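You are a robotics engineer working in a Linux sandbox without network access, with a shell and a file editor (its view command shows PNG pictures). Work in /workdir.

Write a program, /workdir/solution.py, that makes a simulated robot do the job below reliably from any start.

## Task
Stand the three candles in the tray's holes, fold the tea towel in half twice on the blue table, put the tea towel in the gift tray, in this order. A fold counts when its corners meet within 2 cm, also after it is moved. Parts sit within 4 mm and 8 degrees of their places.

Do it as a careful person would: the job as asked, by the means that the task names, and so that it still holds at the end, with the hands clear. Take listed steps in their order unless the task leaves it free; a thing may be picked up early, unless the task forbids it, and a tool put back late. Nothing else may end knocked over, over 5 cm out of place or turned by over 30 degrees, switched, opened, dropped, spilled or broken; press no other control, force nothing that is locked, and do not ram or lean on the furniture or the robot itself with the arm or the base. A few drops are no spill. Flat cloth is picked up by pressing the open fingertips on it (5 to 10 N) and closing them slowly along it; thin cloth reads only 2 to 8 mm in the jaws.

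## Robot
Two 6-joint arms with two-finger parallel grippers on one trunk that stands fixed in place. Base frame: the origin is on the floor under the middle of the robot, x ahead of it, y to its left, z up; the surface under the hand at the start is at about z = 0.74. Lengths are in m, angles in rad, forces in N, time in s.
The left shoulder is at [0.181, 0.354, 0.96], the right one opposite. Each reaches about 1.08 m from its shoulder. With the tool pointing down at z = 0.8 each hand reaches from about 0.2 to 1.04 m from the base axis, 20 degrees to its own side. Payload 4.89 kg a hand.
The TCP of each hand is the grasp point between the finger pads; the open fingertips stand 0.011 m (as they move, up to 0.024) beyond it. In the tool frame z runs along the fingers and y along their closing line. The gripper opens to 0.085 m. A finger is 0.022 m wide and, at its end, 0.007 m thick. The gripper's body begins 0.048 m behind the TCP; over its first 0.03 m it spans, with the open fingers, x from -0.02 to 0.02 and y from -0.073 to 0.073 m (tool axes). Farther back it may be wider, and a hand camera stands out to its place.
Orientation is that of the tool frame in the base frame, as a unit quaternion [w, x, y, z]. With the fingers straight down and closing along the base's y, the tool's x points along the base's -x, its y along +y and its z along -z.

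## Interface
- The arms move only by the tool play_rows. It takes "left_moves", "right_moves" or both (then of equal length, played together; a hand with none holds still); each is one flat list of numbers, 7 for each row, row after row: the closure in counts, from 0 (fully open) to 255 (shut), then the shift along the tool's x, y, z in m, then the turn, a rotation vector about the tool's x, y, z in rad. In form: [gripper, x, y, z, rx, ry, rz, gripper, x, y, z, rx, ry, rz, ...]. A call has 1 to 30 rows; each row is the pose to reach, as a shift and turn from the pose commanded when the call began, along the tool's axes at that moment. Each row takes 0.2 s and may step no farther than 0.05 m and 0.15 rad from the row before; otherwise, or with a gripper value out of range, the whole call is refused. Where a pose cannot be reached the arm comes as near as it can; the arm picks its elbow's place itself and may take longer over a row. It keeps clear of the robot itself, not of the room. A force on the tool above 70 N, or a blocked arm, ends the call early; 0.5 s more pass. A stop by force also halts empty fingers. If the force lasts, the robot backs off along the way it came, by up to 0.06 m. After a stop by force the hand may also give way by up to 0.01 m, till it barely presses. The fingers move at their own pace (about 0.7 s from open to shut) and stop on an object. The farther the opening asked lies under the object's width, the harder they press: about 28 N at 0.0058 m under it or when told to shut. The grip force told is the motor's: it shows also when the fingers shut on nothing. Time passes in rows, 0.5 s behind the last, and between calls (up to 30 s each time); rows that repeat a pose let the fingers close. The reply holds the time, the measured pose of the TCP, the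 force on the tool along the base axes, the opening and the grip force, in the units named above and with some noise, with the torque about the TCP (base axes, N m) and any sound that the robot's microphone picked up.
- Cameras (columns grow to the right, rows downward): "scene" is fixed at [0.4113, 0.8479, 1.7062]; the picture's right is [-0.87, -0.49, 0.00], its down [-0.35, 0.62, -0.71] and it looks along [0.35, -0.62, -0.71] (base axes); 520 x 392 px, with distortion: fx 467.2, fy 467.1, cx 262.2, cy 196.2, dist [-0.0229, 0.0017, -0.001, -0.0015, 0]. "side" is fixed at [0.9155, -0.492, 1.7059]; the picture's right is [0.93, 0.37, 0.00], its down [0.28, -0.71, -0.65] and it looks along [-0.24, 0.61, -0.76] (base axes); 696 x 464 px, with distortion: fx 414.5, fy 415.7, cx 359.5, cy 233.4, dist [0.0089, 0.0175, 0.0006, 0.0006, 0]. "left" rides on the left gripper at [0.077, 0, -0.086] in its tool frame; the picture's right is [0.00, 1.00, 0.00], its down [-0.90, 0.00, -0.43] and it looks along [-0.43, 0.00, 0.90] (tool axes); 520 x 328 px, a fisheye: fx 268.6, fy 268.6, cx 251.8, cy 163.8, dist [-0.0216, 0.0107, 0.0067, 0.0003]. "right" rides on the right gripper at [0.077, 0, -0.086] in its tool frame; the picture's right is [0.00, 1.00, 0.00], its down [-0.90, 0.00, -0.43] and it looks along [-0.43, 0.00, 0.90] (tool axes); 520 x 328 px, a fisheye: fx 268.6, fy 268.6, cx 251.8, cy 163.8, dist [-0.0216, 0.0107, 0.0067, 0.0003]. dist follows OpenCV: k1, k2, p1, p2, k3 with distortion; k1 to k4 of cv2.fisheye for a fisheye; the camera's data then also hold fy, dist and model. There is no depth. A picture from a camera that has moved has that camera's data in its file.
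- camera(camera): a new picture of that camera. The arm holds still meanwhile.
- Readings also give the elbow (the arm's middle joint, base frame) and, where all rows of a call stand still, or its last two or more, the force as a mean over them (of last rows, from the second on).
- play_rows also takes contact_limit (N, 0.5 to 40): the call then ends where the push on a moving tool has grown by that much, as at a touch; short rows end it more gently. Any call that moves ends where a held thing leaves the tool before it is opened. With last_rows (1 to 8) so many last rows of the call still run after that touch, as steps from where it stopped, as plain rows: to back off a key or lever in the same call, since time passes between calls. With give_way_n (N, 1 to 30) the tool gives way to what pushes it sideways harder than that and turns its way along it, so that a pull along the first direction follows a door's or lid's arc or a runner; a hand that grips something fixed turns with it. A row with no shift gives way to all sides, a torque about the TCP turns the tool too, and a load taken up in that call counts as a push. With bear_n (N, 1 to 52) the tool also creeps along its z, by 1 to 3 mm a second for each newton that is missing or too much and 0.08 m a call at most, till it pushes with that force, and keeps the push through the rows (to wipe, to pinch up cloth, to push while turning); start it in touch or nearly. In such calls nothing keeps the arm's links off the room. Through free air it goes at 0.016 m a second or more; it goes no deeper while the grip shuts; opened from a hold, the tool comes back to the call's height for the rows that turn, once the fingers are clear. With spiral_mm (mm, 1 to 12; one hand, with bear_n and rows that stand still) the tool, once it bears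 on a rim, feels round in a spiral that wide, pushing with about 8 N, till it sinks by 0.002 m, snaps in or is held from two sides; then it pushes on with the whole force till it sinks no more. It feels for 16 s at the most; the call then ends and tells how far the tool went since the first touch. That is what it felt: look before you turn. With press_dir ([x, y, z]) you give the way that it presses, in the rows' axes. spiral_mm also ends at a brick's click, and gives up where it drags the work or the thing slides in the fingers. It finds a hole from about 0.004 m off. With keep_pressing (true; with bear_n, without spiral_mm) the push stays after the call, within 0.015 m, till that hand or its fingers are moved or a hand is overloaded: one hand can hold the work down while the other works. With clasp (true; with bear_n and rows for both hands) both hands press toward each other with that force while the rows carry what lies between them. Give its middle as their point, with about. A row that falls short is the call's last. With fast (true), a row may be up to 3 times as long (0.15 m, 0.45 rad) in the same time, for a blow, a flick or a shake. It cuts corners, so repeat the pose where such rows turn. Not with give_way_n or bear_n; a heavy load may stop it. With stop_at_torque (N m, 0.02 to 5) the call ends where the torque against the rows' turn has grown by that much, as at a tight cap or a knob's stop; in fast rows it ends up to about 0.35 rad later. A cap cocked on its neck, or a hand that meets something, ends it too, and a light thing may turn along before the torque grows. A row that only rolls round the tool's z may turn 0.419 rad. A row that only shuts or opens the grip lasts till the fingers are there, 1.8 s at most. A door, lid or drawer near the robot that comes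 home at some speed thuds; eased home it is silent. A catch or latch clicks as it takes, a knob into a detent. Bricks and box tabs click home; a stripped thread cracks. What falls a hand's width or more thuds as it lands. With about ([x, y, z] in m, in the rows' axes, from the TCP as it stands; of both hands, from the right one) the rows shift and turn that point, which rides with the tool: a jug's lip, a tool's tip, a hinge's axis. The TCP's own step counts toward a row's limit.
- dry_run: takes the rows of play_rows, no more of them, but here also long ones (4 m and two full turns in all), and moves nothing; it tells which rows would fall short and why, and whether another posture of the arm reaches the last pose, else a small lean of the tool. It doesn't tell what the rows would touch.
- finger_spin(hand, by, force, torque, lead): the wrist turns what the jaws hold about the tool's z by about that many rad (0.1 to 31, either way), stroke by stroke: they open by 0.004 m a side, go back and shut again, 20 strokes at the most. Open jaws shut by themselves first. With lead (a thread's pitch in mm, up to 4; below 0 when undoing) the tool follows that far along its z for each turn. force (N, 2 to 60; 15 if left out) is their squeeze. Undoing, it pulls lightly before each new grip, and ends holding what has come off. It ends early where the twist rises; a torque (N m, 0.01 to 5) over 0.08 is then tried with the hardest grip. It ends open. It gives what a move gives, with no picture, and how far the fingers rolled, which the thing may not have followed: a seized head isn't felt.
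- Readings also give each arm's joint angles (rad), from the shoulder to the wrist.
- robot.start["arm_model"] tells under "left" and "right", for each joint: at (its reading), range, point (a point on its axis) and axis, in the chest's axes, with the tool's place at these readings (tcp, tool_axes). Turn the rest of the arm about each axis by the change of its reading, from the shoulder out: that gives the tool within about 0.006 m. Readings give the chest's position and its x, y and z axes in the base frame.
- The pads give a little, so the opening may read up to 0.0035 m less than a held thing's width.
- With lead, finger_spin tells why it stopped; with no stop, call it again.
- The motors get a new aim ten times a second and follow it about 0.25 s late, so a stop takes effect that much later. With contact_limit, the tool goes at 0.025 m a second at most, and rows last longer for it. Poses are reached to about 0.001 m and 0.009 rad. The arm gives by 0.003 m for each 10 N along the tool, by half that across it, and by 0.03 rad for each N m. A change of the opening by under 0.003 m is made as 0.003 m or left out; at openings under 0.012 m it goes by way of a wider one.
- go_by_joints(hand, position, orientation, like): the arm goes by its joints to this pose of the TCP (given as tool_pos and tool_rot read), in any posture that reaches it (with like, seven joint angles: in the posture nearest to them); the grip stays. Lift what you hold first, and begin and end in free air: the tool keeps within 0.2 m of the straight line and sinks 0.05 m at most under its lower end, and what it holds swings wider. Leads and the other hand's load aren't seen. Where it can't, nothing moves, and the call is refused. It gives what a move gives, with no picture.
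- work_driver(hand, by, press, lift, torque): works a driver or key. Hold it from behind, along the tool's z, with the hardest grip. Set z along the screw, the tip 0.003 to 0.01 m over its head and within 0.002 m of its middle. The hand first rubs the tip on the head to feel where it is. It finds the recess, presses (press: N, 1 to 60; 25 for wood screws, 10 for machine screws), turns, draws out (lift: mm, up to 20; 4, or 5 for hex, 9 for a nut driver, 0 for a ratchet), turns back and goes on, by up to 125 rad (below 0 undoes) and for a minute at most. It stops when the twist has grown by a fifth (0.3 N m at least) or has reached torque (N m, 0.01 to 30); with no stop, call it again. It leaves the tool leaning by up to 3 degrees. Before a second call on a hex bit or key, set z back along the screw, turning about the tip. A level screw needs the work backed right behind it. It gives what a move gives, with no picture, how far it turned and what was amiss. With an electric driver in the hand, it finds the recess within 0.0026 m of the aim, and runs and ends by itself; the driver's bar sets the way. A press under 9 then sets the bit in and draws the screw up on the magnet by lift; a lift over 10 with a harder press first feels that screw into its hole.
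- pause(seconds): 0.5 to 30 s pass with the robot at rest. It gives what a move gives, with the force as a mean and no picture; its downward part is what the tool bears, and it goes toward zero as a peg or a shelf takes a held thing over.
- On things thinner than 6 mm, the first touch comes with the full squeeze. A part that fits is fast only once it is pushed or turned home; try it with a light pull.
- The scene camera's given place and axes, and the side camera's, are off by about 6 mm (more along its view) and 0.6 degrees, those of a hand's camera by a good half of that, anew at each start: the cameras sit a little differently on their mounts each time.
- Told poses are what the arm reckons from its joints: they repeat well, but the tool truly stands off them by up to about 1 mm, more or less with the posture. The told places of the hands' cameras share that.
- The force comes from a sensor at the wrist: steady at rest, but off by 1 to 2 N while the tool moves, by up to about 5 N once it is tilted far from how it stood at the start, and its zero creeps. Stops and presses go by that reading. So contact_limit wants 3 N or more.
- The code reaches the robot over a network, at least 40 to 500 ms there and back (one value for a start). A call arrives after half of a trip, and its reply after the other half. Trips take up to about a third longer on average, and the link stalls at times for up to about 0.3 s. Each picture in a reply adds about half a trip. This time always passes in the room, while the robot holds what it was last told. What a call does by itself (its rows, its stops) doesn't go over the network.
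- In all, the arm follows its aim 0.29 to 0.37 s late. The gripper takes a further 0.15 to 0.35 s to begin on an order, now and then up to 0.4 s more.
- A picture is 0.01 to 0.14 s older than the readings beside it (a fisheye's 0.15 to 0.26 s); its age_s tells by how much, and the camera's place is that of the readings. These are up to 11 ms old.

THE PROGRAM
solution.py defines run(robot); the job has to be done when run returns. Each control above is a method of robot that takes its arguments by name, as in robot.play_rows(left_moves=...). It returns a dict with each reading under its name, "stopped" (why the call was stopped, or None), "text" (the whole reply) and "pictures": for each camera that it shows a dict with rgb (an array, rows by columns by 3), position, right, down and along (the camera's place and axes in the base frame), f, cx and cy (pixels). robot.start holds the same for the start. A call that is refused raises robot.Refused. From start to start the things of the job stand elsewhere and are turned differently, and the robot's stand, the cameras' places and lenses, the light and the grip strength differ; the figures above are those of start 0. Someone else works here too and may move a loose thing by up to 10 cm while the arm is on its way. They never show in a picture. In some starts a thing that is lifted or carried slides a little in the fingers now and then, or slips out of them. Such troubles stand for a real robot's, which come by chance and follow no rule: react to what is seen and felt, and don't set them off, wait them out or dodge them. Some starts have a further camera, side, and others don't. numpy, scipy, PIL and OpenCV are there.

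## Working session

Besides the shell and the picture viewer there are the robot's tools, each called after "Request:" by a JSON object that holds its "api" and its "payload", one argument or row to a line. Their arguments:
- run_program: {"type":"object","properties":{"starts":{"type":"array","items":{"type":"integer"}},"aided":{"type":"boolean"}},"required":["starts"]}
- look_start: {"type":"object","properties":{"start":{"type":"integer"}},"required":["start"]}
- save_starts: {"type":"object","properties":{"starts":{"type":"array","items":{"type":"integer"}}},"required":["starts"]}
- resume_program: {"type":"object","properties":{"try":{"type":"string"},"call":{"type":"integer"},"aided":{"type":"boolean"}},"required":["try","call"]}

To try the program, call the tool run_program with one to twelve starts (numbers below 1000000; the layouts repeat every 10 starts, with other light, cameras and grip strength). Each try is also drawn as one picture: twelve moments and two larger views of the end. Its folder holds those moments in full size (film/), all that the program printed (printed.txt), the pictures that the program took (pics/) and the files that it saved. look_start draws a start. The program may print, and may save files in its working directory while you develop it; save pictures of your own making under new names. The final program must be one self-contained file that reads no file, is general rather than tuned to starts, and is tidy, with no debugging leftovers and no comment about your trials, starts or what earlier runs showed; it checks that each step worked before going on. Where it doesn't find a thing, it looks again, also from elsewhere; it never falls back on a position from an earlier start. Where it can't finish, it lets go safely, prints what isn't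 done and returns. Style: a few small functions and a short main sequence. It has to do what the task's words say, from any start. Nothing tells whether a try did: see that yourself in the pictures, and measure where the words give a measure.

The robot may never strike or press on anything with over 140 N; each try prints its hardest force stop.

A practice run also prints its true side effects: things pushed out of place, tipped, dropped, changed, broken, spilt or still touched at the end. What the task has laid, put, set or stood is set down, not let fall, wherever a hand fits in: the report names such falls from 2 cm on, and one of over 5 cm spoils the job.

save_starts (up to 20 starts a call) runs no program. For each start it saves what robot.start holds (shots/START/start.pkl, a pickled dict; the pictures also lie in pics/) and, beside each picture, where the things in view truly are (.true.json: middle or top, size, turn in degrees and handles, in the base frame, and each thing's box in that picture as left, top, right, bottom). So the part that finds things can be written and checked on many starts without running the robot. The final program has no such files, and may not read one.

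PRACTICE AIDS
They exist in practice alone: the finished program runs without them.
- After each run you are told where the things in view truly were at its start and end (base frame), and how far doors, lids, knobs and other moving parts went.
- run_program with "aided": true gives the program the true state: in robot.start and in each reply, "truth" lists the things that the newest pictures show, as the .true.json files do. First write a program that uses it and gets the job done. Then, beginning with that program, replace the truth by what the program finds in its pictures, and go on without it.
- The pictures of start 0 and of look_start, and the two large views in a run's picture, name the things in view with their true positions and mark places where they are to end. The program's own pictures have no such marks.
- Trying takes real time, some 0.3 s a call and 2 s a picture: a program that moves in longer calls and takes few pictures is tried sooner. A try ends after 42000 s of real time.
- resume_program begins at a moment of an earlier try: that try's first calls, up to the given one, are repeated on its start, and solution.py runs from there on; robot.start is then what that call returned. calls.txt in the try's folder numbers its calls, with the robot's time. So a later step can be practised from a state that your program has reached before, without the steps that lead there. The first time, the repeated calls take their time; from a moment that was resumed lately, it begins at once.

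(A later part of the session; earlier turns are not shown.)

```bash
cd /workdir && cat src/candles.py
```

```text
CANDLE_GRIP = CANDLE_HEIGHT - 0.012  # the grasp point above the candle's foot
CLEAR_Z = TABLE_Z + 0.14  # empty fingers pass over everything at this height
VIEWPOINTS = [(0, 0), (0.12, 0.08), (-0.12, -0.08), (0.08, -0.1)]  # shifts of a survey: to the left, and outwards


class Scene:
    """What is known of the table and the things on it."""

    def __init__(self, table, tray):
        self.table, self.tray = table, tray
        self.candles, self.seated, self.clutter = [], [], np.zeros((0, 2))

    def room(self, points, ignoring):
        """How far these points are from the things on the table, but for the one at `ignoring`."""
        others = self.clutter[(np.linalg.norm(self.clutter - ignoring, axis=1) > 0.075)
                              & ~in_tray(self.tray, self.clutter, 0.04)]
        return spatial.KDTree(np.vstack([others, *self.seated, (9, 9)])).query(points)[0]


def reach_pose(hand, xy, z, most=0.95):
    """The pose at this point with the least tilt that the arm reaches; None if there is none."""
    for lean in np.arange(0, most + 0.01, 0.05):
        pose = pose_at((*xy, z), bearing(hand, xy), lean)
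        if spare_reach(hand, pose) > (0.012 if lean < 0.62 else 0.003):
            return pose
    return None


def nearer_hand(xy):
    return min(HANDS, key=lambda hand: distance_to(hand, xy))


def raised(pose, z):
    return np.array([*pose[:2], z, *pose[3:]])


def route(arms, hand, goal):
    """The way of an empty hand to a pose: up first, and down last."""
    here = arms.aim[hand]
    return [within_reach(hand, raised(pose, CLEAR_Z)) for pose in (here, goal) if pose[2] < CLEAR_Z - 0.01] + [goal]


def least_gap(poses, stages):
    """How near the arms come when the hands go from these poses through these stages."""
    gaps = []
    for stage in stages:
        ends = {**poses, **stage}
        gaps.append(arm_gap({hand: np.linspace(poses[hand], ends[hand], 12) for hand in HANDS}).min())
        poses = ends
    return min(gaps)


def go(arms, goals, opening=JAW_SPAN):
    """Takes the empty hands to their poses, or to rest; one after the other where they might meet."""
    poses = {**arms.rest, **goals}
    turns = [[{hand: poses[hand]} for hand in order] for order in itertools.permutations(HANDS)]
    plans = [[poses], *turns, *([{hand: arms.rest[hand] for hand in last}, first, last] for first, last in turns)]
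    for stage in max(plans, key=lambda plan: min(least_gap(arms.aim, plan), 0.25)):
        for _ in range(3):
            arms.move({hand: route(arms, hand, pose) for hand, pose in stage.items()}, jaws=dict.fromkeys(goals, opening))
            if all(np.linalg.norm(arms.pose(hand)[:3] - pose[:3]) < 0.02 for hand, pose in stage.items()):
                break


def look_at(arms, targets, distance, yaw=None, slant=0.3, offset=0.3):
    """A view of each hand's target from this near, or from as near as the arm gets."""
    def nearest_pose(hand):
        poses = (view_pose(hand, targets[hand], distance + more, yaw, slant, offset) for more in (0, 0.1, 0.2, 0.4))
        return next((pose for pose in poses if pose is not None), arms.rest[hand])

    go(arms, {hand: nearest_pose(hand) for hand in targets})
    return [arms.look(hand) for hand in targets]


def survey(arms, middle, yaw, attempt=0, distance=0.6):
    """One view of each half of the table; from other places with each attempt."""
    left, out = VIEWPOINTS[attempt % len(VIEWPOINTS)]
    frame = Frame(middle, towards(yaw))
    targets = {hand: at_height(frame.at(left + 0.27 * SIDE[hand], out), TABLE_Z) for hand in HANDS}
    return look_at(arms, targets, distance, yaw, 0.3, 0.2)


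def note_things(scene, views):
    """Updates the standing candles and the covered places of the table from these views."""
    scene.candles = []
    for view in views:
        for candle in find_candles(view, scene.table, scene.tray):
            if (np.linalg.norm(candle - view.position[:2]) < 0.65 and any(reach_pose(hand, candle, CLEAR_Z) is not None for hand in HANDS)
                    and all(np.linalg.norm(candle - known) > 0.035 for known in scene.candles)):
                scene.candles.append(candle)
    grid = table_grid(scene.table, 0.005, 0.015)
    blue = np.max([view.sample(view.blue(), at_height(grid, TABLE_Z)) for view in views], axis=0)
    scene.clutter = grid[opened(blue < 0.4, 2)]


def find_scene(arms):
    """Finds the table, the tray and the candles; None if they aren't to be seen."""
    start = [View(picture) for picture in arms.robot.start["pictures"].values()]
    middle = np.median(table_points(start), axis=0)
    for attempt in range(len(VIEWPOINTS)):
        views = survey(arms, middle - 0.12 * unit(middle), heading(middle), attempt)
        table = find_table(views)
        trays = [tray for view in views if table and (tray := find_tray(view, table))]
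        if trays:
            arms.rest = {hand: rest_pose(hand, bearing(hand, table.at(SIDE[hand] * table.length / 2, 0))) for hand in HANDS}
            scene = Scene(table, trays[-1])
            note_things(scene, views)
            return scene
    return None


def free_spot(scene, candle, hands, reach, room, edge=0.08):
    """A place for this candle on the table, with room round it and within reach of these hands."""
    grid = table_grid(scene.table, 0.01, edge).reshape(-1, 2)
    grid = grid[~in_tray(scene.tray, grid, room)]
    far = np.max([distance_to(hand, grid) for hand in hands], axis=0)
    cost = (8 * np.maximum(far - reach, 0) + 10 * (far > reach + 0.115) + 0.5 * np.linalg.norm(grid - candle, axis=1)
            - 25 * np.minimum(scene.room(grid, candle), room))
    return grid[cost.argmin()]


def carry_way(scene, hand, start, end):
    """The way of a candle's foot from start to end: round what lies between or, failing that, over it."""
    ways = []
    for detour in np.arange(-0.24, 0.25, 0.03):
        share = np.linspace(0, 1, int((np.linalg.norm(end - start) + 2 * abs(detour)) / 0.035) + 2)[:, None]
        way = start + share * (end - start) + detour * np.sin(np.pi * share) * across(unit(end - start))
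        height = np.where(in_tray(scene.tray, way, 0.065), TRAY_RIM + 0.022, TABLE_Z + 0.022)
        height[1:-1][scene.room(way[1:-1], start) < 0.05] = TABLE_Z + 0.11
        height = np.maximum(height, ndimage.maximum_filter1d(height, 3) - 0.02)
        depth, far = scene.table.uv(way)[:, 1], distance_to(hand, way)
        astray = depth.min() < min(0.06, depth[0], depth[-1]) or far.max() > max(0.88, far[0], far[-1])
        ways.append((np.sum(height - TABLE_Z) + 9 * astray * abs(detour) / 0.03, np.column_stack([way, height])))
    return min(ways, key=lambda entry: entry[0])[1]


def holds_candle(arms, hand):
    return 0.036 < arms.width(hand) < 0.05


def sight_candle(arms, scene, hand, spot):
    """Looks closely for a standing candle near this spot and returns its exact place, or None."""
    for _ in range(3):
        view, = look_at(arms, {hand: at_height(spot, TABLE_Z + CANDLE_HEIGHT)}, 0.23)
        seen = [candle for candle in find_candles(view, scene.table, scene.tray) if np.linalg.norm(candle - spot) < 0.15]
        nearest = min(seen, key=lambda candle: np.linalg.norm(candle - spot), default=None)
        if nearest is None or np.linalg.norm(nearest - spot) < 0.03:
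            return nearest
        spot = nearest
    return None


def grasp_candle(arms, hand, pose, opening=0.068):
    go(arms, {hand: raised(pose, pose[2] + 0.04)}, opening)
    if not arms.move({hand: [pose]}, contact_limit=5):
        arms.grip({hand: 0.03})
    arms.log(f"grasp {pose}", hand)  # dev
    return holds_candle(arms, hand)


def carry_candle(arms, scene, hand, start, end, floor):
    """Takes the candle at start and brings it over end. Returns whether the hand still holds it."""
    poses = [reach_pose(hand, xy, z) for xy in (start, end) for z in (TABLE_Z + CANDLE_GRIP, CLEAR_Z)]
    if any(pose is None for pose in poses):
        return False
    tilt = max(pose[4] for pose in poses)
    feet = [(*start, TABLE_Z), *carry_way(scene, hand, start, end), (*end, floor + 0.035)]
    way = [pose_at((x, y, z + CANDLE_GRIP), bearing(hand, (x, y)), tilt) for x, y, z in feet]
    if grasp_candle(arms, hand, way[0]):
        arms.move({hand: way[1:]})
    arms.log(f"carried to {end} top {max(f[2] for f in feet):.3f}", hand)  # dev
    return holds_candle(arms, hand)


def let_go(arms, hand):
    arms.grip({hand: max(0.056, arms.jaws[hand])})
    arms.move({hand: [raised(arms.aim[hand], max(CLEAR_Z, arms.aim[hand][2]))]})


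def lower(arms, hand, z, force=6):
    """Lowers the hand towards this height till what it holds touches."""
    arms.move({hand: [raised(arms.aim[hand], z - 0.004)]}, contact_limit=force)
    arms.log("lowered " + arms.text()[:40], hand)  # dev


def seat_candle(arms, hand):
    """Lowers the held candle into the hole under it, feeling for the hole if it meets the rim. Returns whether it is in."""
    def seated():
        return (arms.pose(hand)[2] < TRAY_FLOOR + CANDLE_GRIP + 0.005
                or held_lid_height(arms.look(hand), arms.pose(hand)) < TRAY_FLOOR + CANDLE_HEIGHT + 0.006)

    for force in (6, 12):
        lower(arms, hand, TRAY_FLOOR + CANDLE_GRIP, force)
        if seated():
            return True
    down = axes(arms.aim[hand]).T @ [0, 0, -1]
    arms.play({hand: [(arms.aim[hand], arms.jaws[hand])] * 2}, bear_n=8, spiral_mm=5, press_dir=list(map(float, down)))
    arms.log("spiral " + arms.text(), hand)  # dev
    return seated()


def put_back(arms, hand, spot):
    """Stands the held candle on the table again."""
    back = pose_at((*spot, TABLE_Z + CANDLE_GRIP + 0.035), bearing(hand, spot), arms.aim[hand][4])
    arms.move({hand: [within_reach(hand, raised(pose, CLEAR_Z + 0.04)) for pose in (arms.aim[hand], back)] + [back]})
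    arms.log("PUT BACK")  # dev
    lower(arms, hand, TABLE_Z + CANDLE_GRIP)


def sight_holes(arms, scene):
    """Looks closely at the insert; returns the places of its empty holes, or None if it isn't seen."""
    for distance in (0.26, 0.26, 0.45, 0.26):
        view, = look_at(arms, {"right": at_height(scene.tray.origin, INSERT_TOP)}, distance, scene.tray.yaw, 0.2, 0.25)
        expected, tray = scene.tray.origin, find_tray(view, scene.table)
        scene.tray = tray or scene.tray
        if tray and distance < 0.3 and np.linalg.norm(tray.origin - expected) < 0.04:
            shade = np.log(view.rgb[..., 0] + 10)
            fits = [fit_disc(view, shade, tray.at(k * HOLE_PITCH, 0.003), HOLE_RADIUS, INSERT_TOP) for k in (-1, 0, 1)]
            scene.seated = [tray.at(k * HOLE_PITCH, 0) for k, (_, clarity) in zip((-1, 0, 1), fits) if clarity <= 0.35]
            arms.log(f"holes {fits}")  # dev
            return [hole for hole, clarity in fits if clarity > 0.35]
    return None


def relay_candle(arms, scene, spot):
    """The left hand brings a candle to where the right one reaches it; returns that place, or None."""
    spot = sight_candle(arms, scene, "left", spot)
    if spot is None:
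        return None
    relay = free_spot(scene, spot, HANDS, 0.9, 0.07)
    scene.clutter = scene.clutter[np.linalg.norm(scene.clutter - spot, axis=1) > 0.05]
    held = carry_candle(arms, scene, "left", spot, relay, TABLE_Z)
    if held:
        lower(arms, "left", TABLE_Z + CANDLE_GRIP)
    let_go(arms, "left")
    return relay if held else None


def fetch_candle(arms, scene, spot, hole):
    """Stands the candle near this spot in the hole. Returns whether all went as meant."""
    if reach_pose("right", spot, CLEAR_Z, most=0.5) is None:
        spot = relay_candle(arms, scene, spot)
    if spot is None or (spot := sight_candle(arms, scene, "right", spot)) is None:
        return False
    held = carry_candle(arms, scene, "right", spot, hole, INSERT_TOP)
    scene.clutter = scene.clutter[np.linalg.norm(scene.clutter - spot, axis=1) > 0.05]
    seated = held and tray_in_place(arms.look("right"), scene.tray) and seat_candle(arms, "right")
    if not seated and holds_candle(arms, "right"):
        put_back(arms, "right", spot)
    let_go(arms, "right")
    return seated


def lying_grip(middle, foot, floor):
    """The grip across a lying candle that leans most towards its foot: that lean, the hand and the pose."""
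    place = (*(middle - 0.015 * foot), floor + CANDLE_RADIUS + 0.01)
    for sign in (1, -1):
        for lean in np.arange(0.5, -0.61, -0.05):
            for hand in reversed(HANDS):
                pose = pose_at(place, near_bearing(hand, place, heading(sign * foot)), sign * lean)
                if min(spare_reach(hand, pose), spare_reach(hand, raised(pose, CLEAR_Z))) > 0.012:
                    return min(lean, sign), hand, pose
    return None


def stand_up_candle(arms, scene, views):
    """Stands a fallen candle up again or, if no hand can lean enough for that, lays it where one can."""
    hints = [hint for view in views if (hint := find_fallen(view, scene.table, scene.tray))]
    if not hints:
        return
    middle = max(hints, key=lambda hint: hint[0])[1]
    floor = TRAY_FLOOR if in_tray(scene.tray, middle) else TABLE_Z
    view, = look_at(arms, {nearer_hand(middle): at_height(middle, floor)}, 0.3, slant=0.05, offset=0.2)
    fallen = find_fallen(view, scene.table, scene.tray)
    arms.log(f"fallen {fallen} {fallen and lying_grip(*fallen[1:], floor)}")  # dev
    if not fallen or fallen[0] < 2.2 or not (grip := lying_grip(*fallen[1:], floor)):
        return
    lean, hand, start = grip
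    spot = free_spot(scene, middle, [hand], 0.78, 0.15, edge=0.18)
    yaw = bearing(hand, spot) + np.copysign(np.pi / 2, start[3] - bearing(hand, start))
    end = (pose_at((*spot, TABLE_Z + 0.052), yaw, lean - np.pi / 2) if lean > 0.19
           else pose_at((*spot, TABLE_Z + 0.032), yaw, start[4]))
    if grasp_candle(arms, hand, start, 0.058):
        arms.move({hand: [raised(start, CLEAR_Z), raised(end, CLEAR_Z + 0.02), raised(end, end[2] + 0.025)]})
        lower(arms, hand, end[2] - 0.01)
    let_go(arms, hand)


def place_candles(arms, scene):
    """Returns whether all three holes have their candles."""
    for attempt in range(14):
        holes = sight_holes(arms, scene)
        if holes == []:
            return True
        if not scene.candles or not holes:
            views = survey(arms, scene.table.at(0.03, 0.22), scene.table.yaw, attempt)
            note_things(scene, views)
            arms.log(f"candles {scene.candles}")  # dev
            if not scene.candles or not holes:
                stand_up_candle(arms, scene, views)
                continue
        scene.candles.sort(key=lambda candle: -distance_to("right", candle))
        if not fetch_candle(arms, scene, scene.candles.pop(), holes[0]):
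            scene.candles = []
    return False
```

```bash
cd /workdir && ls runs | tail -30; cut -c1-330 runs/013_start74/log.txt | head -120
```

```text
010_start57
010_start58
010_start59
010_start60
010_start62
011_start61
011_start63
011_start64
011_start65
011_start66
011_start67
011_start68
011_start69
011_start70
011_start71
011_start72
011_start73
012_start1
013_start74
013_start75
013_start76
013_start77
013_start78
013_start79
013_start80
013_start81
013_start82
013_start83
013_start90
013_start91
#5 [28s clk 6.9] holes [(array([ 1.0557, -0.4383]), np.float32(0.76095724)), (array([ 1.0555, -0.365 ]), np.float32(0.83207005)), (array([ 1.0555, -0.2917]), np.float32(0.6251324))]
#10 [62s clk 17.6] grasp [0.7647 0.1818 0.799  0.7068 0.45   0.    ] r:[0.764 0.182 0.799 0.707 0.452 0.001] w=0.0439 F=[ 0.5 -0.3  1. ]
#11 [96s clk 24.4] carried to [ 1.0557 -0.4383] top 0.802 r:[ 1.056 -0.438  0.859 -0.019  0.452 -0.004] w=0.0439 F=[-0.4  0.3 -1.5]
#13 [119s clk 28.6] lowered stopped in row 2 (right hand): the force r:[ 1.056 -0.438  0.804 -0.021  0.452 -0.001] w=0.0439 F=[ 0.4  0.8 -0.3]
#17 [139s clk 33.2] holes [(array([ 1.0549, -0.4389]), np.float32(0.23533343)), (array([ 1.0555, -0.3652]), np.float32(0.8564811)), (array([ 1.0556, -0.2917]), np.float32(0.6293283))]
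#22 [176s clk 43.7] grasp [ 0.8256  0.3715  0.799  -0.0632  0.      0.    ] l:[ 0.825  0.371  0.799 -0.062 -0.006 -0.   ] w=0.0304 F=[0.1 0.6 0. ]
#22 [176s clk 43.7] carried to [0.76  0.145] top 0.775 l:[ 0.825  0.371  0.799 -0.062 -0.006 -0.   ] w=0.0304 F=[0.1 0.6 0. ]
#26 [202s clk 50.2] holes [(array([ 1.0556, -0.4384]), np.float32(0.21674134)), (array([ 1.0565, -0.3644]), np.float32(0.82914954)), (array([ 1.0565, -0.2908]), np.float32(0.65153766))]
#29 [223s clk 55.0] candles [array([0.9192, 0.3633]), array([0.8953, 0.4097])]
#33 [253s clk 63.9] grasp [ 0.9193  0.3642  0.799  -0.0648  0.      0.    ] l:[ 0.919  0.363  0.827 -0.064  0.002  0.004] w=0.0684 F=[-0.1 -0.5  1.1]
#33 [253s clk 63.9] carried to [0.76  0.145] top 0.775 l:[ 0.919  0.363  0.827 -0.064  0.002  0.004] w=0.0684 F=[-0.1 -0.5  1.1]
#37 [277s clk 69.9] holes [(array([ 1.0562, -0.4394]), np.float32(0.24952292)), (array([ 1.0567, -0.3651]), np.float32(0.8658535)), (array([ 1.0571, -0.2912]), np.float32(0.6329978))]
#40 [294s clk 73.4] candles [array([0.9184, 0.3643]), array([0.8948, 0.4105])]
#44 [325s clk 83.5] grasp [ 0.9193  0.3641  0.799  -0.065   0.      0.    ] l:[ 0.92   0.363  0.827 -0.064 -0.002  0.004] w=0.0684 F=[ 0.  -0.7  1. ]
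#44 [325s clk 83.5] carried to [0.76  0.145] top 0.775 l:[ 0.92   0.363  0.827 -0.064 -0.002  0.004] w=0.0684 F=[ 0.  -0.7  1. ]
#48 [349s clk 89.7] holes [(array([ 1.0558, -0.4381]), np.float32(0.23195891)), (array([ 1.0561, -0.3646]), np.float32(0.86493653)), (array([ 1.0563, -0.2916]), np.float32(0.6371167))]
#51 [361s clk 93.2] candles [array([0.9192, 0.3634]), array([0.8956, 0.4101])]
#55 [385s clk 101.6] grasp [ 0.9188  0.3646  0.799  -0.0644  0.      0.    ] l:[ 0.919  0.365  0.827 -0.066 -0.     0.008] w=0.0684 F=[-0.9 -0.5  1.8]
#55 [385s clk 101.6] carried to [0.76  0.145] top 0.775 l:[ 0.919  0.365  0.827 -0.066 -0.     0.008] w=0.0684 F=[-0.9 -0.5  1.8]
#59 [411s clk 108.5] holes [(array([ 1.0553, -0.4392]), np.float32(0.20702784)), (array([ 1.0557, -0.365 ]), np.float32(0.80328465)), (array([ 1.0559, -0.2917]), np.float32(0.6281967))]
#62 [425s clk 111.9] candles [array([0.92  , 0.3641]), array([0.8967, 0.4101])]
#66 [449s clk 121.4] grasp [ 0.9191  0.3642  0.799  -0.0649  0.      0.    ] l:[ 0.918  0.364  0.828 -0.064  0.    -0.004] w=0.0684 F=[0.5 0.4 1.6]
#66 [449s clk 121.4] carried to [ 0.77  -0.055] top 0.850 l:[ 0.918  0.364  0.828 -0.064  0.    -0.004] w=0.0684 F=[0.5 0.4 1.6]
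#70 [471s clk 127.6] holes [(array([ 1.0556, -0.4386]), np.float32(0.23810773)), (array([ 1.0559, -0.3651]), np.float32(0.8509336)), (array([ 1.0559, -0.2916]), np.float32(0.6173652))]
#73 [488s clk 132.2] candles [array([0.9189, 0.3634]), array([0.8948, 0.4099])]
#77 [513s clk 141.0] grasp [ 0.9193  0.3639  0.799  -0.0651  0.      0.    ] l:[ 0.92   0.364  0.827 -0.064  0.004  0.002] w=0.0684 F=[ 0.5 -0.1  1.3]
#77 [513s clk 141.0] carried to [0.76  0.145] top 0.775 l:[ 0.92   0.364  0.827 -0.064  0.004  0.002] w=0.0684 F=[ 0.5 -0.1  1.3]
#81 [534s clk 147.2] holes [(array([ 1.0558, -0.4391]), np.float32(0.21367876)), (array([ 1.0568, -0.3657]), np.float32(0.81742126)), (array([ 1.0568, -0.2922]), np.float32(0.654939))]
#84 [548s clk 150.9] candles [array([0.9184, 0.3641]), array([0.8949, 0.4109])]
#88 [573s clk 159.2] grasp [ 0.9196  0.3642  0.799  -0.0648  0.      0.    ] l:[ 0.92   0.364  0.827 -0.068 -0.     0.008] w=0.0684 F=[-0.1 -0.1  1.7]
#88 [573s clk 159.2] carried to [0.76  0.145] top 0.775 l:[ 0.92   0.364  0.827 -0.068 -0.     0.008] w=0.0684 F=[-0.1 -0.1  1.7]
#92 [595s clk 165.3] holes [(array([ 1.0554, -0.4388]), np.float32(0.25467518)), (array([ 1.0563, -0.365 ]), np.float32(0.84000176)), (array([ 1.0563, -0.2917]), np.float32(0.63811404))]
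#95 [610s clk 169.0] candles [array([0.9195, 0.3635]), array([0.8959, 0.4099])]
#99 [633s clk 177.2] grasp [ 0.9195  0.3642  0.799  -0.0648  0.      0.    ] l:[ 0.92   0.365  0.827 -0.062 -0.002  0.004] w=0.0684 F=[-0.2 -0.3  1.2]
#99 [633s clk 177.2] carried to [0.76  0.145] top 0.775 l:[ 0.92   0.365  0.827 -0.062 -0.002  0.004] w=0.0684 F=[-0.2 -0.3  1.2]
#103 [654s clk 183.4] holes [(array([ 1.055 , -0.4394]), np.float32(0.20975119)), (array([ 1.0555, -0.3657]), np.float32(0.80498314)), (array([ 1.0555, -0.2923]), np.float32(0.65655154))]
#106 [667s clk 186.9] candles [array([0.8967, 0.4102]), array([0.9201, 0.3646])]
#110 [690s clk 195.5] grasp [ 0.9189  0.3642  0.799  -0.0649  0.      0.    ] l:[ 0.919  0.365  0.827 -0.064 -0.     0.006] w=0.0684 F=[ 0.  -0.2  1.5]
#110 [690s clk 195.5] carried to [0.79  0.085] top 0.775 l:[ 0.919  0.365  0.827 -0.064 -0.     0.006] w=0.0684 F=[ 0.  -0.2  1.5]
#114 [714s clk 202.0] holes [(array([ 1.0556, -0.4388]), np.float32(0.26499498)), (array([ 1.0563, -0.3649]), np.float32(0.85477155)), (array([ 1.0564, -0.2912]), np.float32(0.6302882))]
#117 [730s clk 206.7] candles [array([0.9196, 0.3635]), array([0.8955, 0.4101])]
#121 [756s clk 215.6] grasp [ 0.9191  0.3642  0.799  -0.0649  0.      0.    ] l:[ 0.919  0.363  0.827 -0.062 -0.002  0.006] w=0.0684 F=[0.4 0.2 1.6]
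#121 [756s clk 215.6] carried to [0.76  0.145] top 0.775 l:[ 0.919  0.363  0.827 -0.062 -0.002  0.006] w=0.0684 F=[0.4 0.2 1.6]
#125 [777s clk 221.7] holes [(array([ 1.0556, -0.4388]), np.float32(0.25388715)), (array([ 1.0561, -0.3649]), np.float32(0.84433013)), (array([ 1.0562, -0.2914]), np.float32(0.63745546))]
#128 [792s clk 226.3] candles [array([0.9181, 0.3639]), array([0.8947, 0.4105])]
#132 [816s clk 234.9] grasp [ 0.9192  0.3643  0.799  -0.0647  0.      0.    ] l:[ 0.92   0.365  0.827 -0.066  0.004  0.002] w=0.0684 F=[-0.3  0.2  1.3]
#132 [816s clk 234.9] carried to [0.76  0.145] top 0.775 l:[ 0.92   0.365  0.827 -0.066  0.004  0.002] w=0.0684 F=[-0.3  0.2  1.3]
#136 [839s clk 242.0] holes [(array([ 1.0554, -0.4396]), np.float32(0.20175569)), (array([ 1.0558, -0.3652]), np.float32(0.81220263)), (array([ 1.0558, -0.2917]), np.float32(0.63581556))]
#139 [855s clk 245.7] candles [array([0.9196, 0.3642]), array([0.8959, 0.4107])]
#143 [875s clk 253.9] grasp [ 0.9192  0.3641  0.799  -0.065   0.      0.    ] l:[ 0.92   0.365  0.828 -0.06   0.004  0.002] w=0.0684 F=[0.9 0.  0.6]
#143 [875s clk 253.9] carried to [0.76  0.145] top 0.775 l:[ 0.92   0.365  0.828 -0.06   0.004  0.002] w=0.0684 F=[0.9 0.  0.6]
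#147 [900s clk 260.1] holes [(array([ 1.0558, -0.4397]), np.float32(0.24642599)), (array([ 1.0566, -0.3655]), np.float32(0.84630364)), (array([ 1.0566, -0.292 ]), np.float32(0.6301283))]
#150 [915s clk 263.4] candles [array([0.9204, 0.3643]), array([0.8968, 0.4105])]
#154 [942s clk 272.0] grasp [ 0.9192  0.3642  0.799  -0.0649  0.      0.    ] l:[ 0.919  0.365  0.827 -0.07  -0.     0.008] w=0.0684 F=[-0.2  0.5  2.2]
#154 [942s clk 272.0] carried to [ 0.77  -0.055] top 0.850 l:[ 0.919  0.365  0.827 -0.07  -0.     0.008] w=0.0684 F=[-0.2  0.5  2.2]
#156 [952s clk 274.7] CANDLES False
#159 [969s clk 278.2] == s0: [[1045, 140, 741], [991, 3, 741], [846, -46, 741], [916, 82, 798]] open 0.22 top 0.822 pairs [123, 147, 152, 153, 157, 272]
#159 [969s clk 278.2] share 0.23 corners [] 
#159 [970s clk 278.2] chosen l0:0.60/1
#163 [1133s clk 295.6] pinched 0.06 l:[ 1.006  0.12   0.769 -0.857  0.461 -0.005] w=0.0023 F=[-1.1 -0.6  9. ]
#163 [1133s clk 295.6] trail left [0.57 0.2 ] 83 room 0.033 reach 0.102 apart 1.00 edge False
#164 [1198s clk 301.0] lifted l:[ 0.782 -0.113  1.354 -0.127  0.74  -0.397] w=0.0023 F=[ 1.   1.1 -0.6]
#165 [1271s clk 307.0] laid l:[ 0.878  0.543  0.77  -0.13   0.005 -0.008] w=0.0023 F=[-0.3 -1.6  8.4]
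#170 [1334s clk 316.4] == s1: [[917, 523, 741], [851, 139, 756], [818, 176, 741], [804, 393, 743]] open 0.33 top 0.79 pairs [52, 172, 217, 259, 361, 390]
#170 [1334s clk 316.4] share 0.37 corners [] 
#170 [1334s clk 316.4] chosen l0:0.54/35 r2:0.58/100
#175 [1590s clk 339.4] pinched 0.06 l:[ 0.904  0.533  0.772 -1.208 -0.001 -0.006] w=0.0036 F=[0.  0.2 0.7] r:[ 0.759  0.173  0.768 -1.448 -0.05   0.012] w=0.0044 F=[ 2.7  0.4 10.6]
#176 [1675s clk 344.4] lifted l:[ 0.8    0.272  1.145 -0.     0.004 -0.004] w=0.0036 F=[ 0.5  0.1 -0.4] r:[ 0.8   -0.101  1.14  -0.002  0.034  0.018] w=0.0040 F=[ 0.6  0.6 -0.4]
#177 [1708s clk 346.7] taut 0.419 True l:[ 0.8    0.295  1.144 -0.002  0.004 -0.008] w=0.0036 F=[ 0.  -1.6 -0.5] r:[ 0.8   -0.124  1.14  -0.002  0.034  0.02 ] w=0.0044 F=[ 0.8  3.4 -0.3]
#177 [1708s clk 346.7] spread [0.11 0.34] 0 room 0.028 reach 0.034 apart 0.21 edge True
#178 [1795s clk 352.4] laid l:[ 1.013  0.293  0.772 -0.001  0.241 -0.028] w=0.0036 F=[-0.7 -0.2  3.8] r:[ 1.011 -0.124  0.774  0.004  0.385  0.115] w=0.0040 F=[-1.1  2.1  4.8]
#183 [1857s clk 360.5] == s2: [[1065, 311, 741], [987, -118, 741], [964, -216, 741], [737, 220, 741]] open 0.68 top 0.775 pairs [101, 340, 420, 436, 492, 537]
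#183 [1857s clk 360.5] share 0.70 corners [0.96, 0.88] 
#183 [1857s clk 360.5] chosen El3:0.88/3 r2:0.96/6
#188 [2006s clk 378.9] pinched 0.06 l:[ 0.775  0.207  0.765  1.244 -0.    -0.014] w=0.0040 F=[ 2.1 -2.5  9.9] r:[ 0.961 -0.173  0.766 -0.148  0.102  0.006] w=0.0023 F=[-1.3  5.8 10. ]
#189 [2067s clk 383.8] lifted l:[ 0.822  0.268  1.139  0.004 -0.008  0.004] w=0.0032 F=[-0.2 -5.1 -0.9] r:[ 0.819 -0.139  1.139 -0.006  0.048  0.018] w=0.0020 F=[ 1.   6.5 -0.3]
#190 [2088s clk 385.2] taut 0.407 True l:[ 0.823  0.268  1.138  0.002 -0.01   0.   ] w=0.0032 F=[-0.6 -6.2 -0.5] r:[ 0.818 -0.139  1.14  -0.006  0.048  0.018] w=0.0020 F=[ 1.   6.7 -0.2]
#190 [2089s clk 385.2] spread [0.09 0.36] 0 room 0.018 reach 0.019 apart 0.20 edge True
#191 [2184s clk 391.2] laid l:[ 1.03   0.269  0.772  0.003  0.342 -0.051] w=0.0032 F=[ 0.3 -3.3  1. ] r:[ 1.03  -0.139  0.772  0.008  0.427  0.123] w=0.0020 F=[0.  4.3 3.2]
#196 [2258s clk 399.4] == s3: [[780, 335, 741], [728, -156, 741], [1052, -172, 754], [1011, 291, 743]] open 0.83 top 0.766 pairs [235, 325, 465, 494, 529, 576]
#196 [2258s clk 399.4] share 0.85 corners [0.99, 0.97, 0.81] FLAT
#199 [2270s clk 402.6] ends [array([239., 177.]), array([-241.,  177.])] true [[248, 3], [-246, 3], [-228, 327], [228, 237]] off [array([223., 177.]), array([-225.,  177.])]
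#204 [2424s clk 421.5] pinched 0.055 l:[ 0.952  0.292  0.766 -1.678 -0.004  0.001] w=0.0023 F=[0.8 1.  7. ] r:[ 0.903 -0.154  0.766  1.466  0.    -0.006] w=0.0029 F=[-0.1  0.3  9.7]
#205 [2430s clk 421.5] == pinch1: [[252, 22, 0], [-243, 23, 0], [-249, 320, 14], [227, 221, 2]] open 0.79 top 0.762 pairs [200, 298, 486, 495, 510, 582]
#205 [2430s clk 421.5] fold1 [0.09 0.2 ] 0 room 0.025 reach 0.007 apart 0.24 edge True
#206 [2478s clk 425.4] lifted l:[ 0.755  0.286  0.977 -1.571  0.    -0.011] w=0.0023 F=[-0.2  0.3 -0.7] r:[ 0.756 -0.156  0.976  1.568 -0.001  0.004] w=0.0029 F=[ 0.6  0.7 -0.2]
#207 [2503s clk 427.4] taut 0.476 True l:[ 0.755  0.303  0.976 -1.571  0.001 -0.013] w=0.0023 F=[ 0.2 -1.5 -0.8] r:[ 0.756 -0.173  0.976  1.568  0.001  0.004] w=0.0029 F=[ 0.4  2.3 -0.4]
#208 [2507s clk 427.4] == hung1: [[245, -138, 51], [-238, -128, 51], [-241, -113, 55], [245, -113, 56]] open 0.07 top 0.968 pairs [16, 25, 483, 483, 486, 487]
#209 [2566s clk 432.1] laid l:[ 0.881  0.301  0.77  -1.574 -0.     0.003] w=0.0023 F=[-0.2  0.4  0.6] r:[ 0.879 -0.171  0.769  1.568 -0.003  0.006] w=0.0029 F=[0.4 0.1 0.4]
#210 [2572s clk 432.1] == laid1: [[250, -159, 2], [-240, -161, 2], [-243, -158, 0], [248, -150, 0]] open 0.49 top 0.763 pairs [5, 9, 488, 490, 491, 493]
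#215 [2630s clk 440.0] == fold1: [[250, -158, 2], [-238, -164, 2], [-240, -161, 0], [248, -150, 0]] open 0.51 top 0.753 pairs [4, 8, 486, 488, 488, 490]
#218 [2643s clk 443.5] == strip: [[246, 2, 2], [-242, 4, 2], [-244, 7, 0], [244, 10, 0]] open 0.51 top 0.753 pairs [4, 8, 486, 488, 488, 490]
#218 [2643s clk 443.5] STRIP depths [176, 175, 173, 177, 180] length 0.496 corners [1.0, 1.0, 0.97, 0.94]
#218 [2644s clk 443.5] !VARIANT 0.03 0.012 [0.11 0.06]
#222 [2719s clk 455.2] pinched 0.075 r:[ 0.866  0.067  0.768 -0.016  0.156  0.003] w=0.0036 F=[ 0.1  0.2 12. ]
#226 [2775s clk 460.0] == ridge: [[227, 37, 2], [-224, 39, 2], [-226, 43, 0], [224, 45, 0]] open 0.45 top 0.78 pairs [5, 9, 448, 450, 451, 453]
#230 [2912s clk 472.8] clasped 0.07 r:[ 0.791  0.068  0.77  -0.018  0.006 -0.002] w=0.0040 F=[ 0.7  0.  -0.6]
#231 [2920s clk 472.8] == clasp: [[199, 21, 2], [-193, 22, 2], [-195, 26, 0], [198, 29, 0]] open 0.4 top 0.795 pairs [5, 8, 391, 392, 393, 394]
#231 [2920s clk 472.8] fold2 [-0.05  0.26] 0 room 0.034 reach 0.015 apart 1.00 edge True
#232 [3003s clk 477.9] lifted r:[ 0.625 -0.075  1.029  1.571 -0.001 -0.004] w=0.0040 F=[ 0.3 -0.5 -0.8]
#233 [3009s clk 477.9] == hung2: [[-63, -339, 68], [-63, -313, 68], [-59, -321, 67], [-56, -326, 65]] open 0.05 top 1.054 pairs [6, 9, 15, 15, 18, 26]
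#234 [3058s clk 481.0] laid r:[ 0.626 -0.074  0.796  1.571 -0.001 -0.001] w=0.0040 F=[ 0.6  0.1 -0.3]
#235 [3064s clk 481.0] == low2: [[-62, -341, -165], [-62, -314, -165], [-57, -321, -167], [-55, -326, -168]] open 0.05 top 0.821 pairs [5, 9, 14, 17, 21, 27]
#236 [3128s clk 484.9] laid r:[ 0.936 -0.074  0.774  1.57   0.006 -0.15 ] w=0.0044 F=[-0.2  0.1  1.9]
#237 [3136s clk 484.9] == laid2: [[-77, -194, 5], [-72, -186, 0], [-75, -189, 2], [-74, -192, 4]] open 0.22 top 0.799 pairs [4, 4, 5, 6, 7, 11]
#241 [3221s clk 493.1] holes [(array([ 1.0547, -0.4387]), np.float32(0.24835344)), (array([ 1.0554, -0.3651]), np.float32(0.853545)), (array([ 1.0556, -0.2918]), np.float32(0.63751143))]
#244 [3235s clk 496.5] == fold2: [[-77, -192, 5], [-72, -186, 0], [-75, -189, 2], [-74, -192, 4]] open 0.26 top 0.758 pairs [3, 4, 5, 5, 7, 9]
#246 [3245s clk 500.3] packet 0.257 0.180 lengths [257, 256, 252] widths [178, 178, 178]
#246 [3245s clk 500.3] == box: [[-86, -122, 5], [-81, -116, 0], [-84, -119, 2], [-83, -122, 4]] open 0.26 top 0.758 pairs [3, 4, 5, 5, 7, 9]
#249 [3279s clk 508.9] scooped 0.036 r:[ 0.915 -0.082  0.777  1.609  0.549  0.063] w=0.0000 F=[0.8 0.2 1.8]
#250 [3281s clk 508.9] == scooped: [[-86, -122, 5], [-81, -116, 0], [-84, -119, 2], [-83, -122, 4]] open 0.26 top 0.758 pairs [3, 4, 5, 5, 7, 9]
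#251 [3299s clk 513.4] lifted r:[ 0.623 -0.376  1.07   1.562  0.553 -0.004] w=0.0000 F=[ 0.7 -0.3  1.2]
#252 [3301s clk 513.4] == hung3: [[212, -208, 5], [217, -202, 0], [214, -205, 2], [215, -208, 4]] open 0.26 top 0.758 pairs [3, 4, 5, 5, 7, 9]
#253 [3311s clk 516.3] laid r:[ 0.625 -0.377  0.878  1.577  0.546 -0.   ] w=0.0000 F=[ 0.9 -0.4  1.2]
#254 [3314s clk 516.3] == low3: [[212, -208, 5], [217, -202, 0], [214, -205, 2], [215, -208, 4]] open 0.26 top 0.758 pairs [3, 4, 5, 5, 7, 9]
#255 [3328s clk 520.5] laid r:[ 0.955 -0.376  0.78   1.576  0.547  0.002] w=0.0000 F=[ 0.7 -0.1  0.9]
#256 [3330s clk 520.5] == laid3: [[212, -208, 5], [217, -202, 0], [214, -205, 2], [215, -208, 4]] open 0.26 top 0.758 pairs [3, 4, 5, 5, 7, 9]
#260 [3352s clk 528.0] == tray 0.11: [[212, -208, 5], [217, -202, 0], [214, -205, 2], [215, -208, 4]] open 0.26 top 0.758 pairs [3, 4, 5, 5, 7, 9]
#264 [3380s clk 538.1] clasped 0.05 r:[ 0.956 -0.376  0.779  1.574  0.55   0.005] w=0.0000 F=[ 0.8 -0.2  1.3]
#265 [3382s clk 538.1] == again: [[212, -303, 5], [217, -297, 0], [214, -300, 2], [215, -303, 4]] open 0.26 top 0.758 pairs [3, 4, 5, 5, 7, 9]
```

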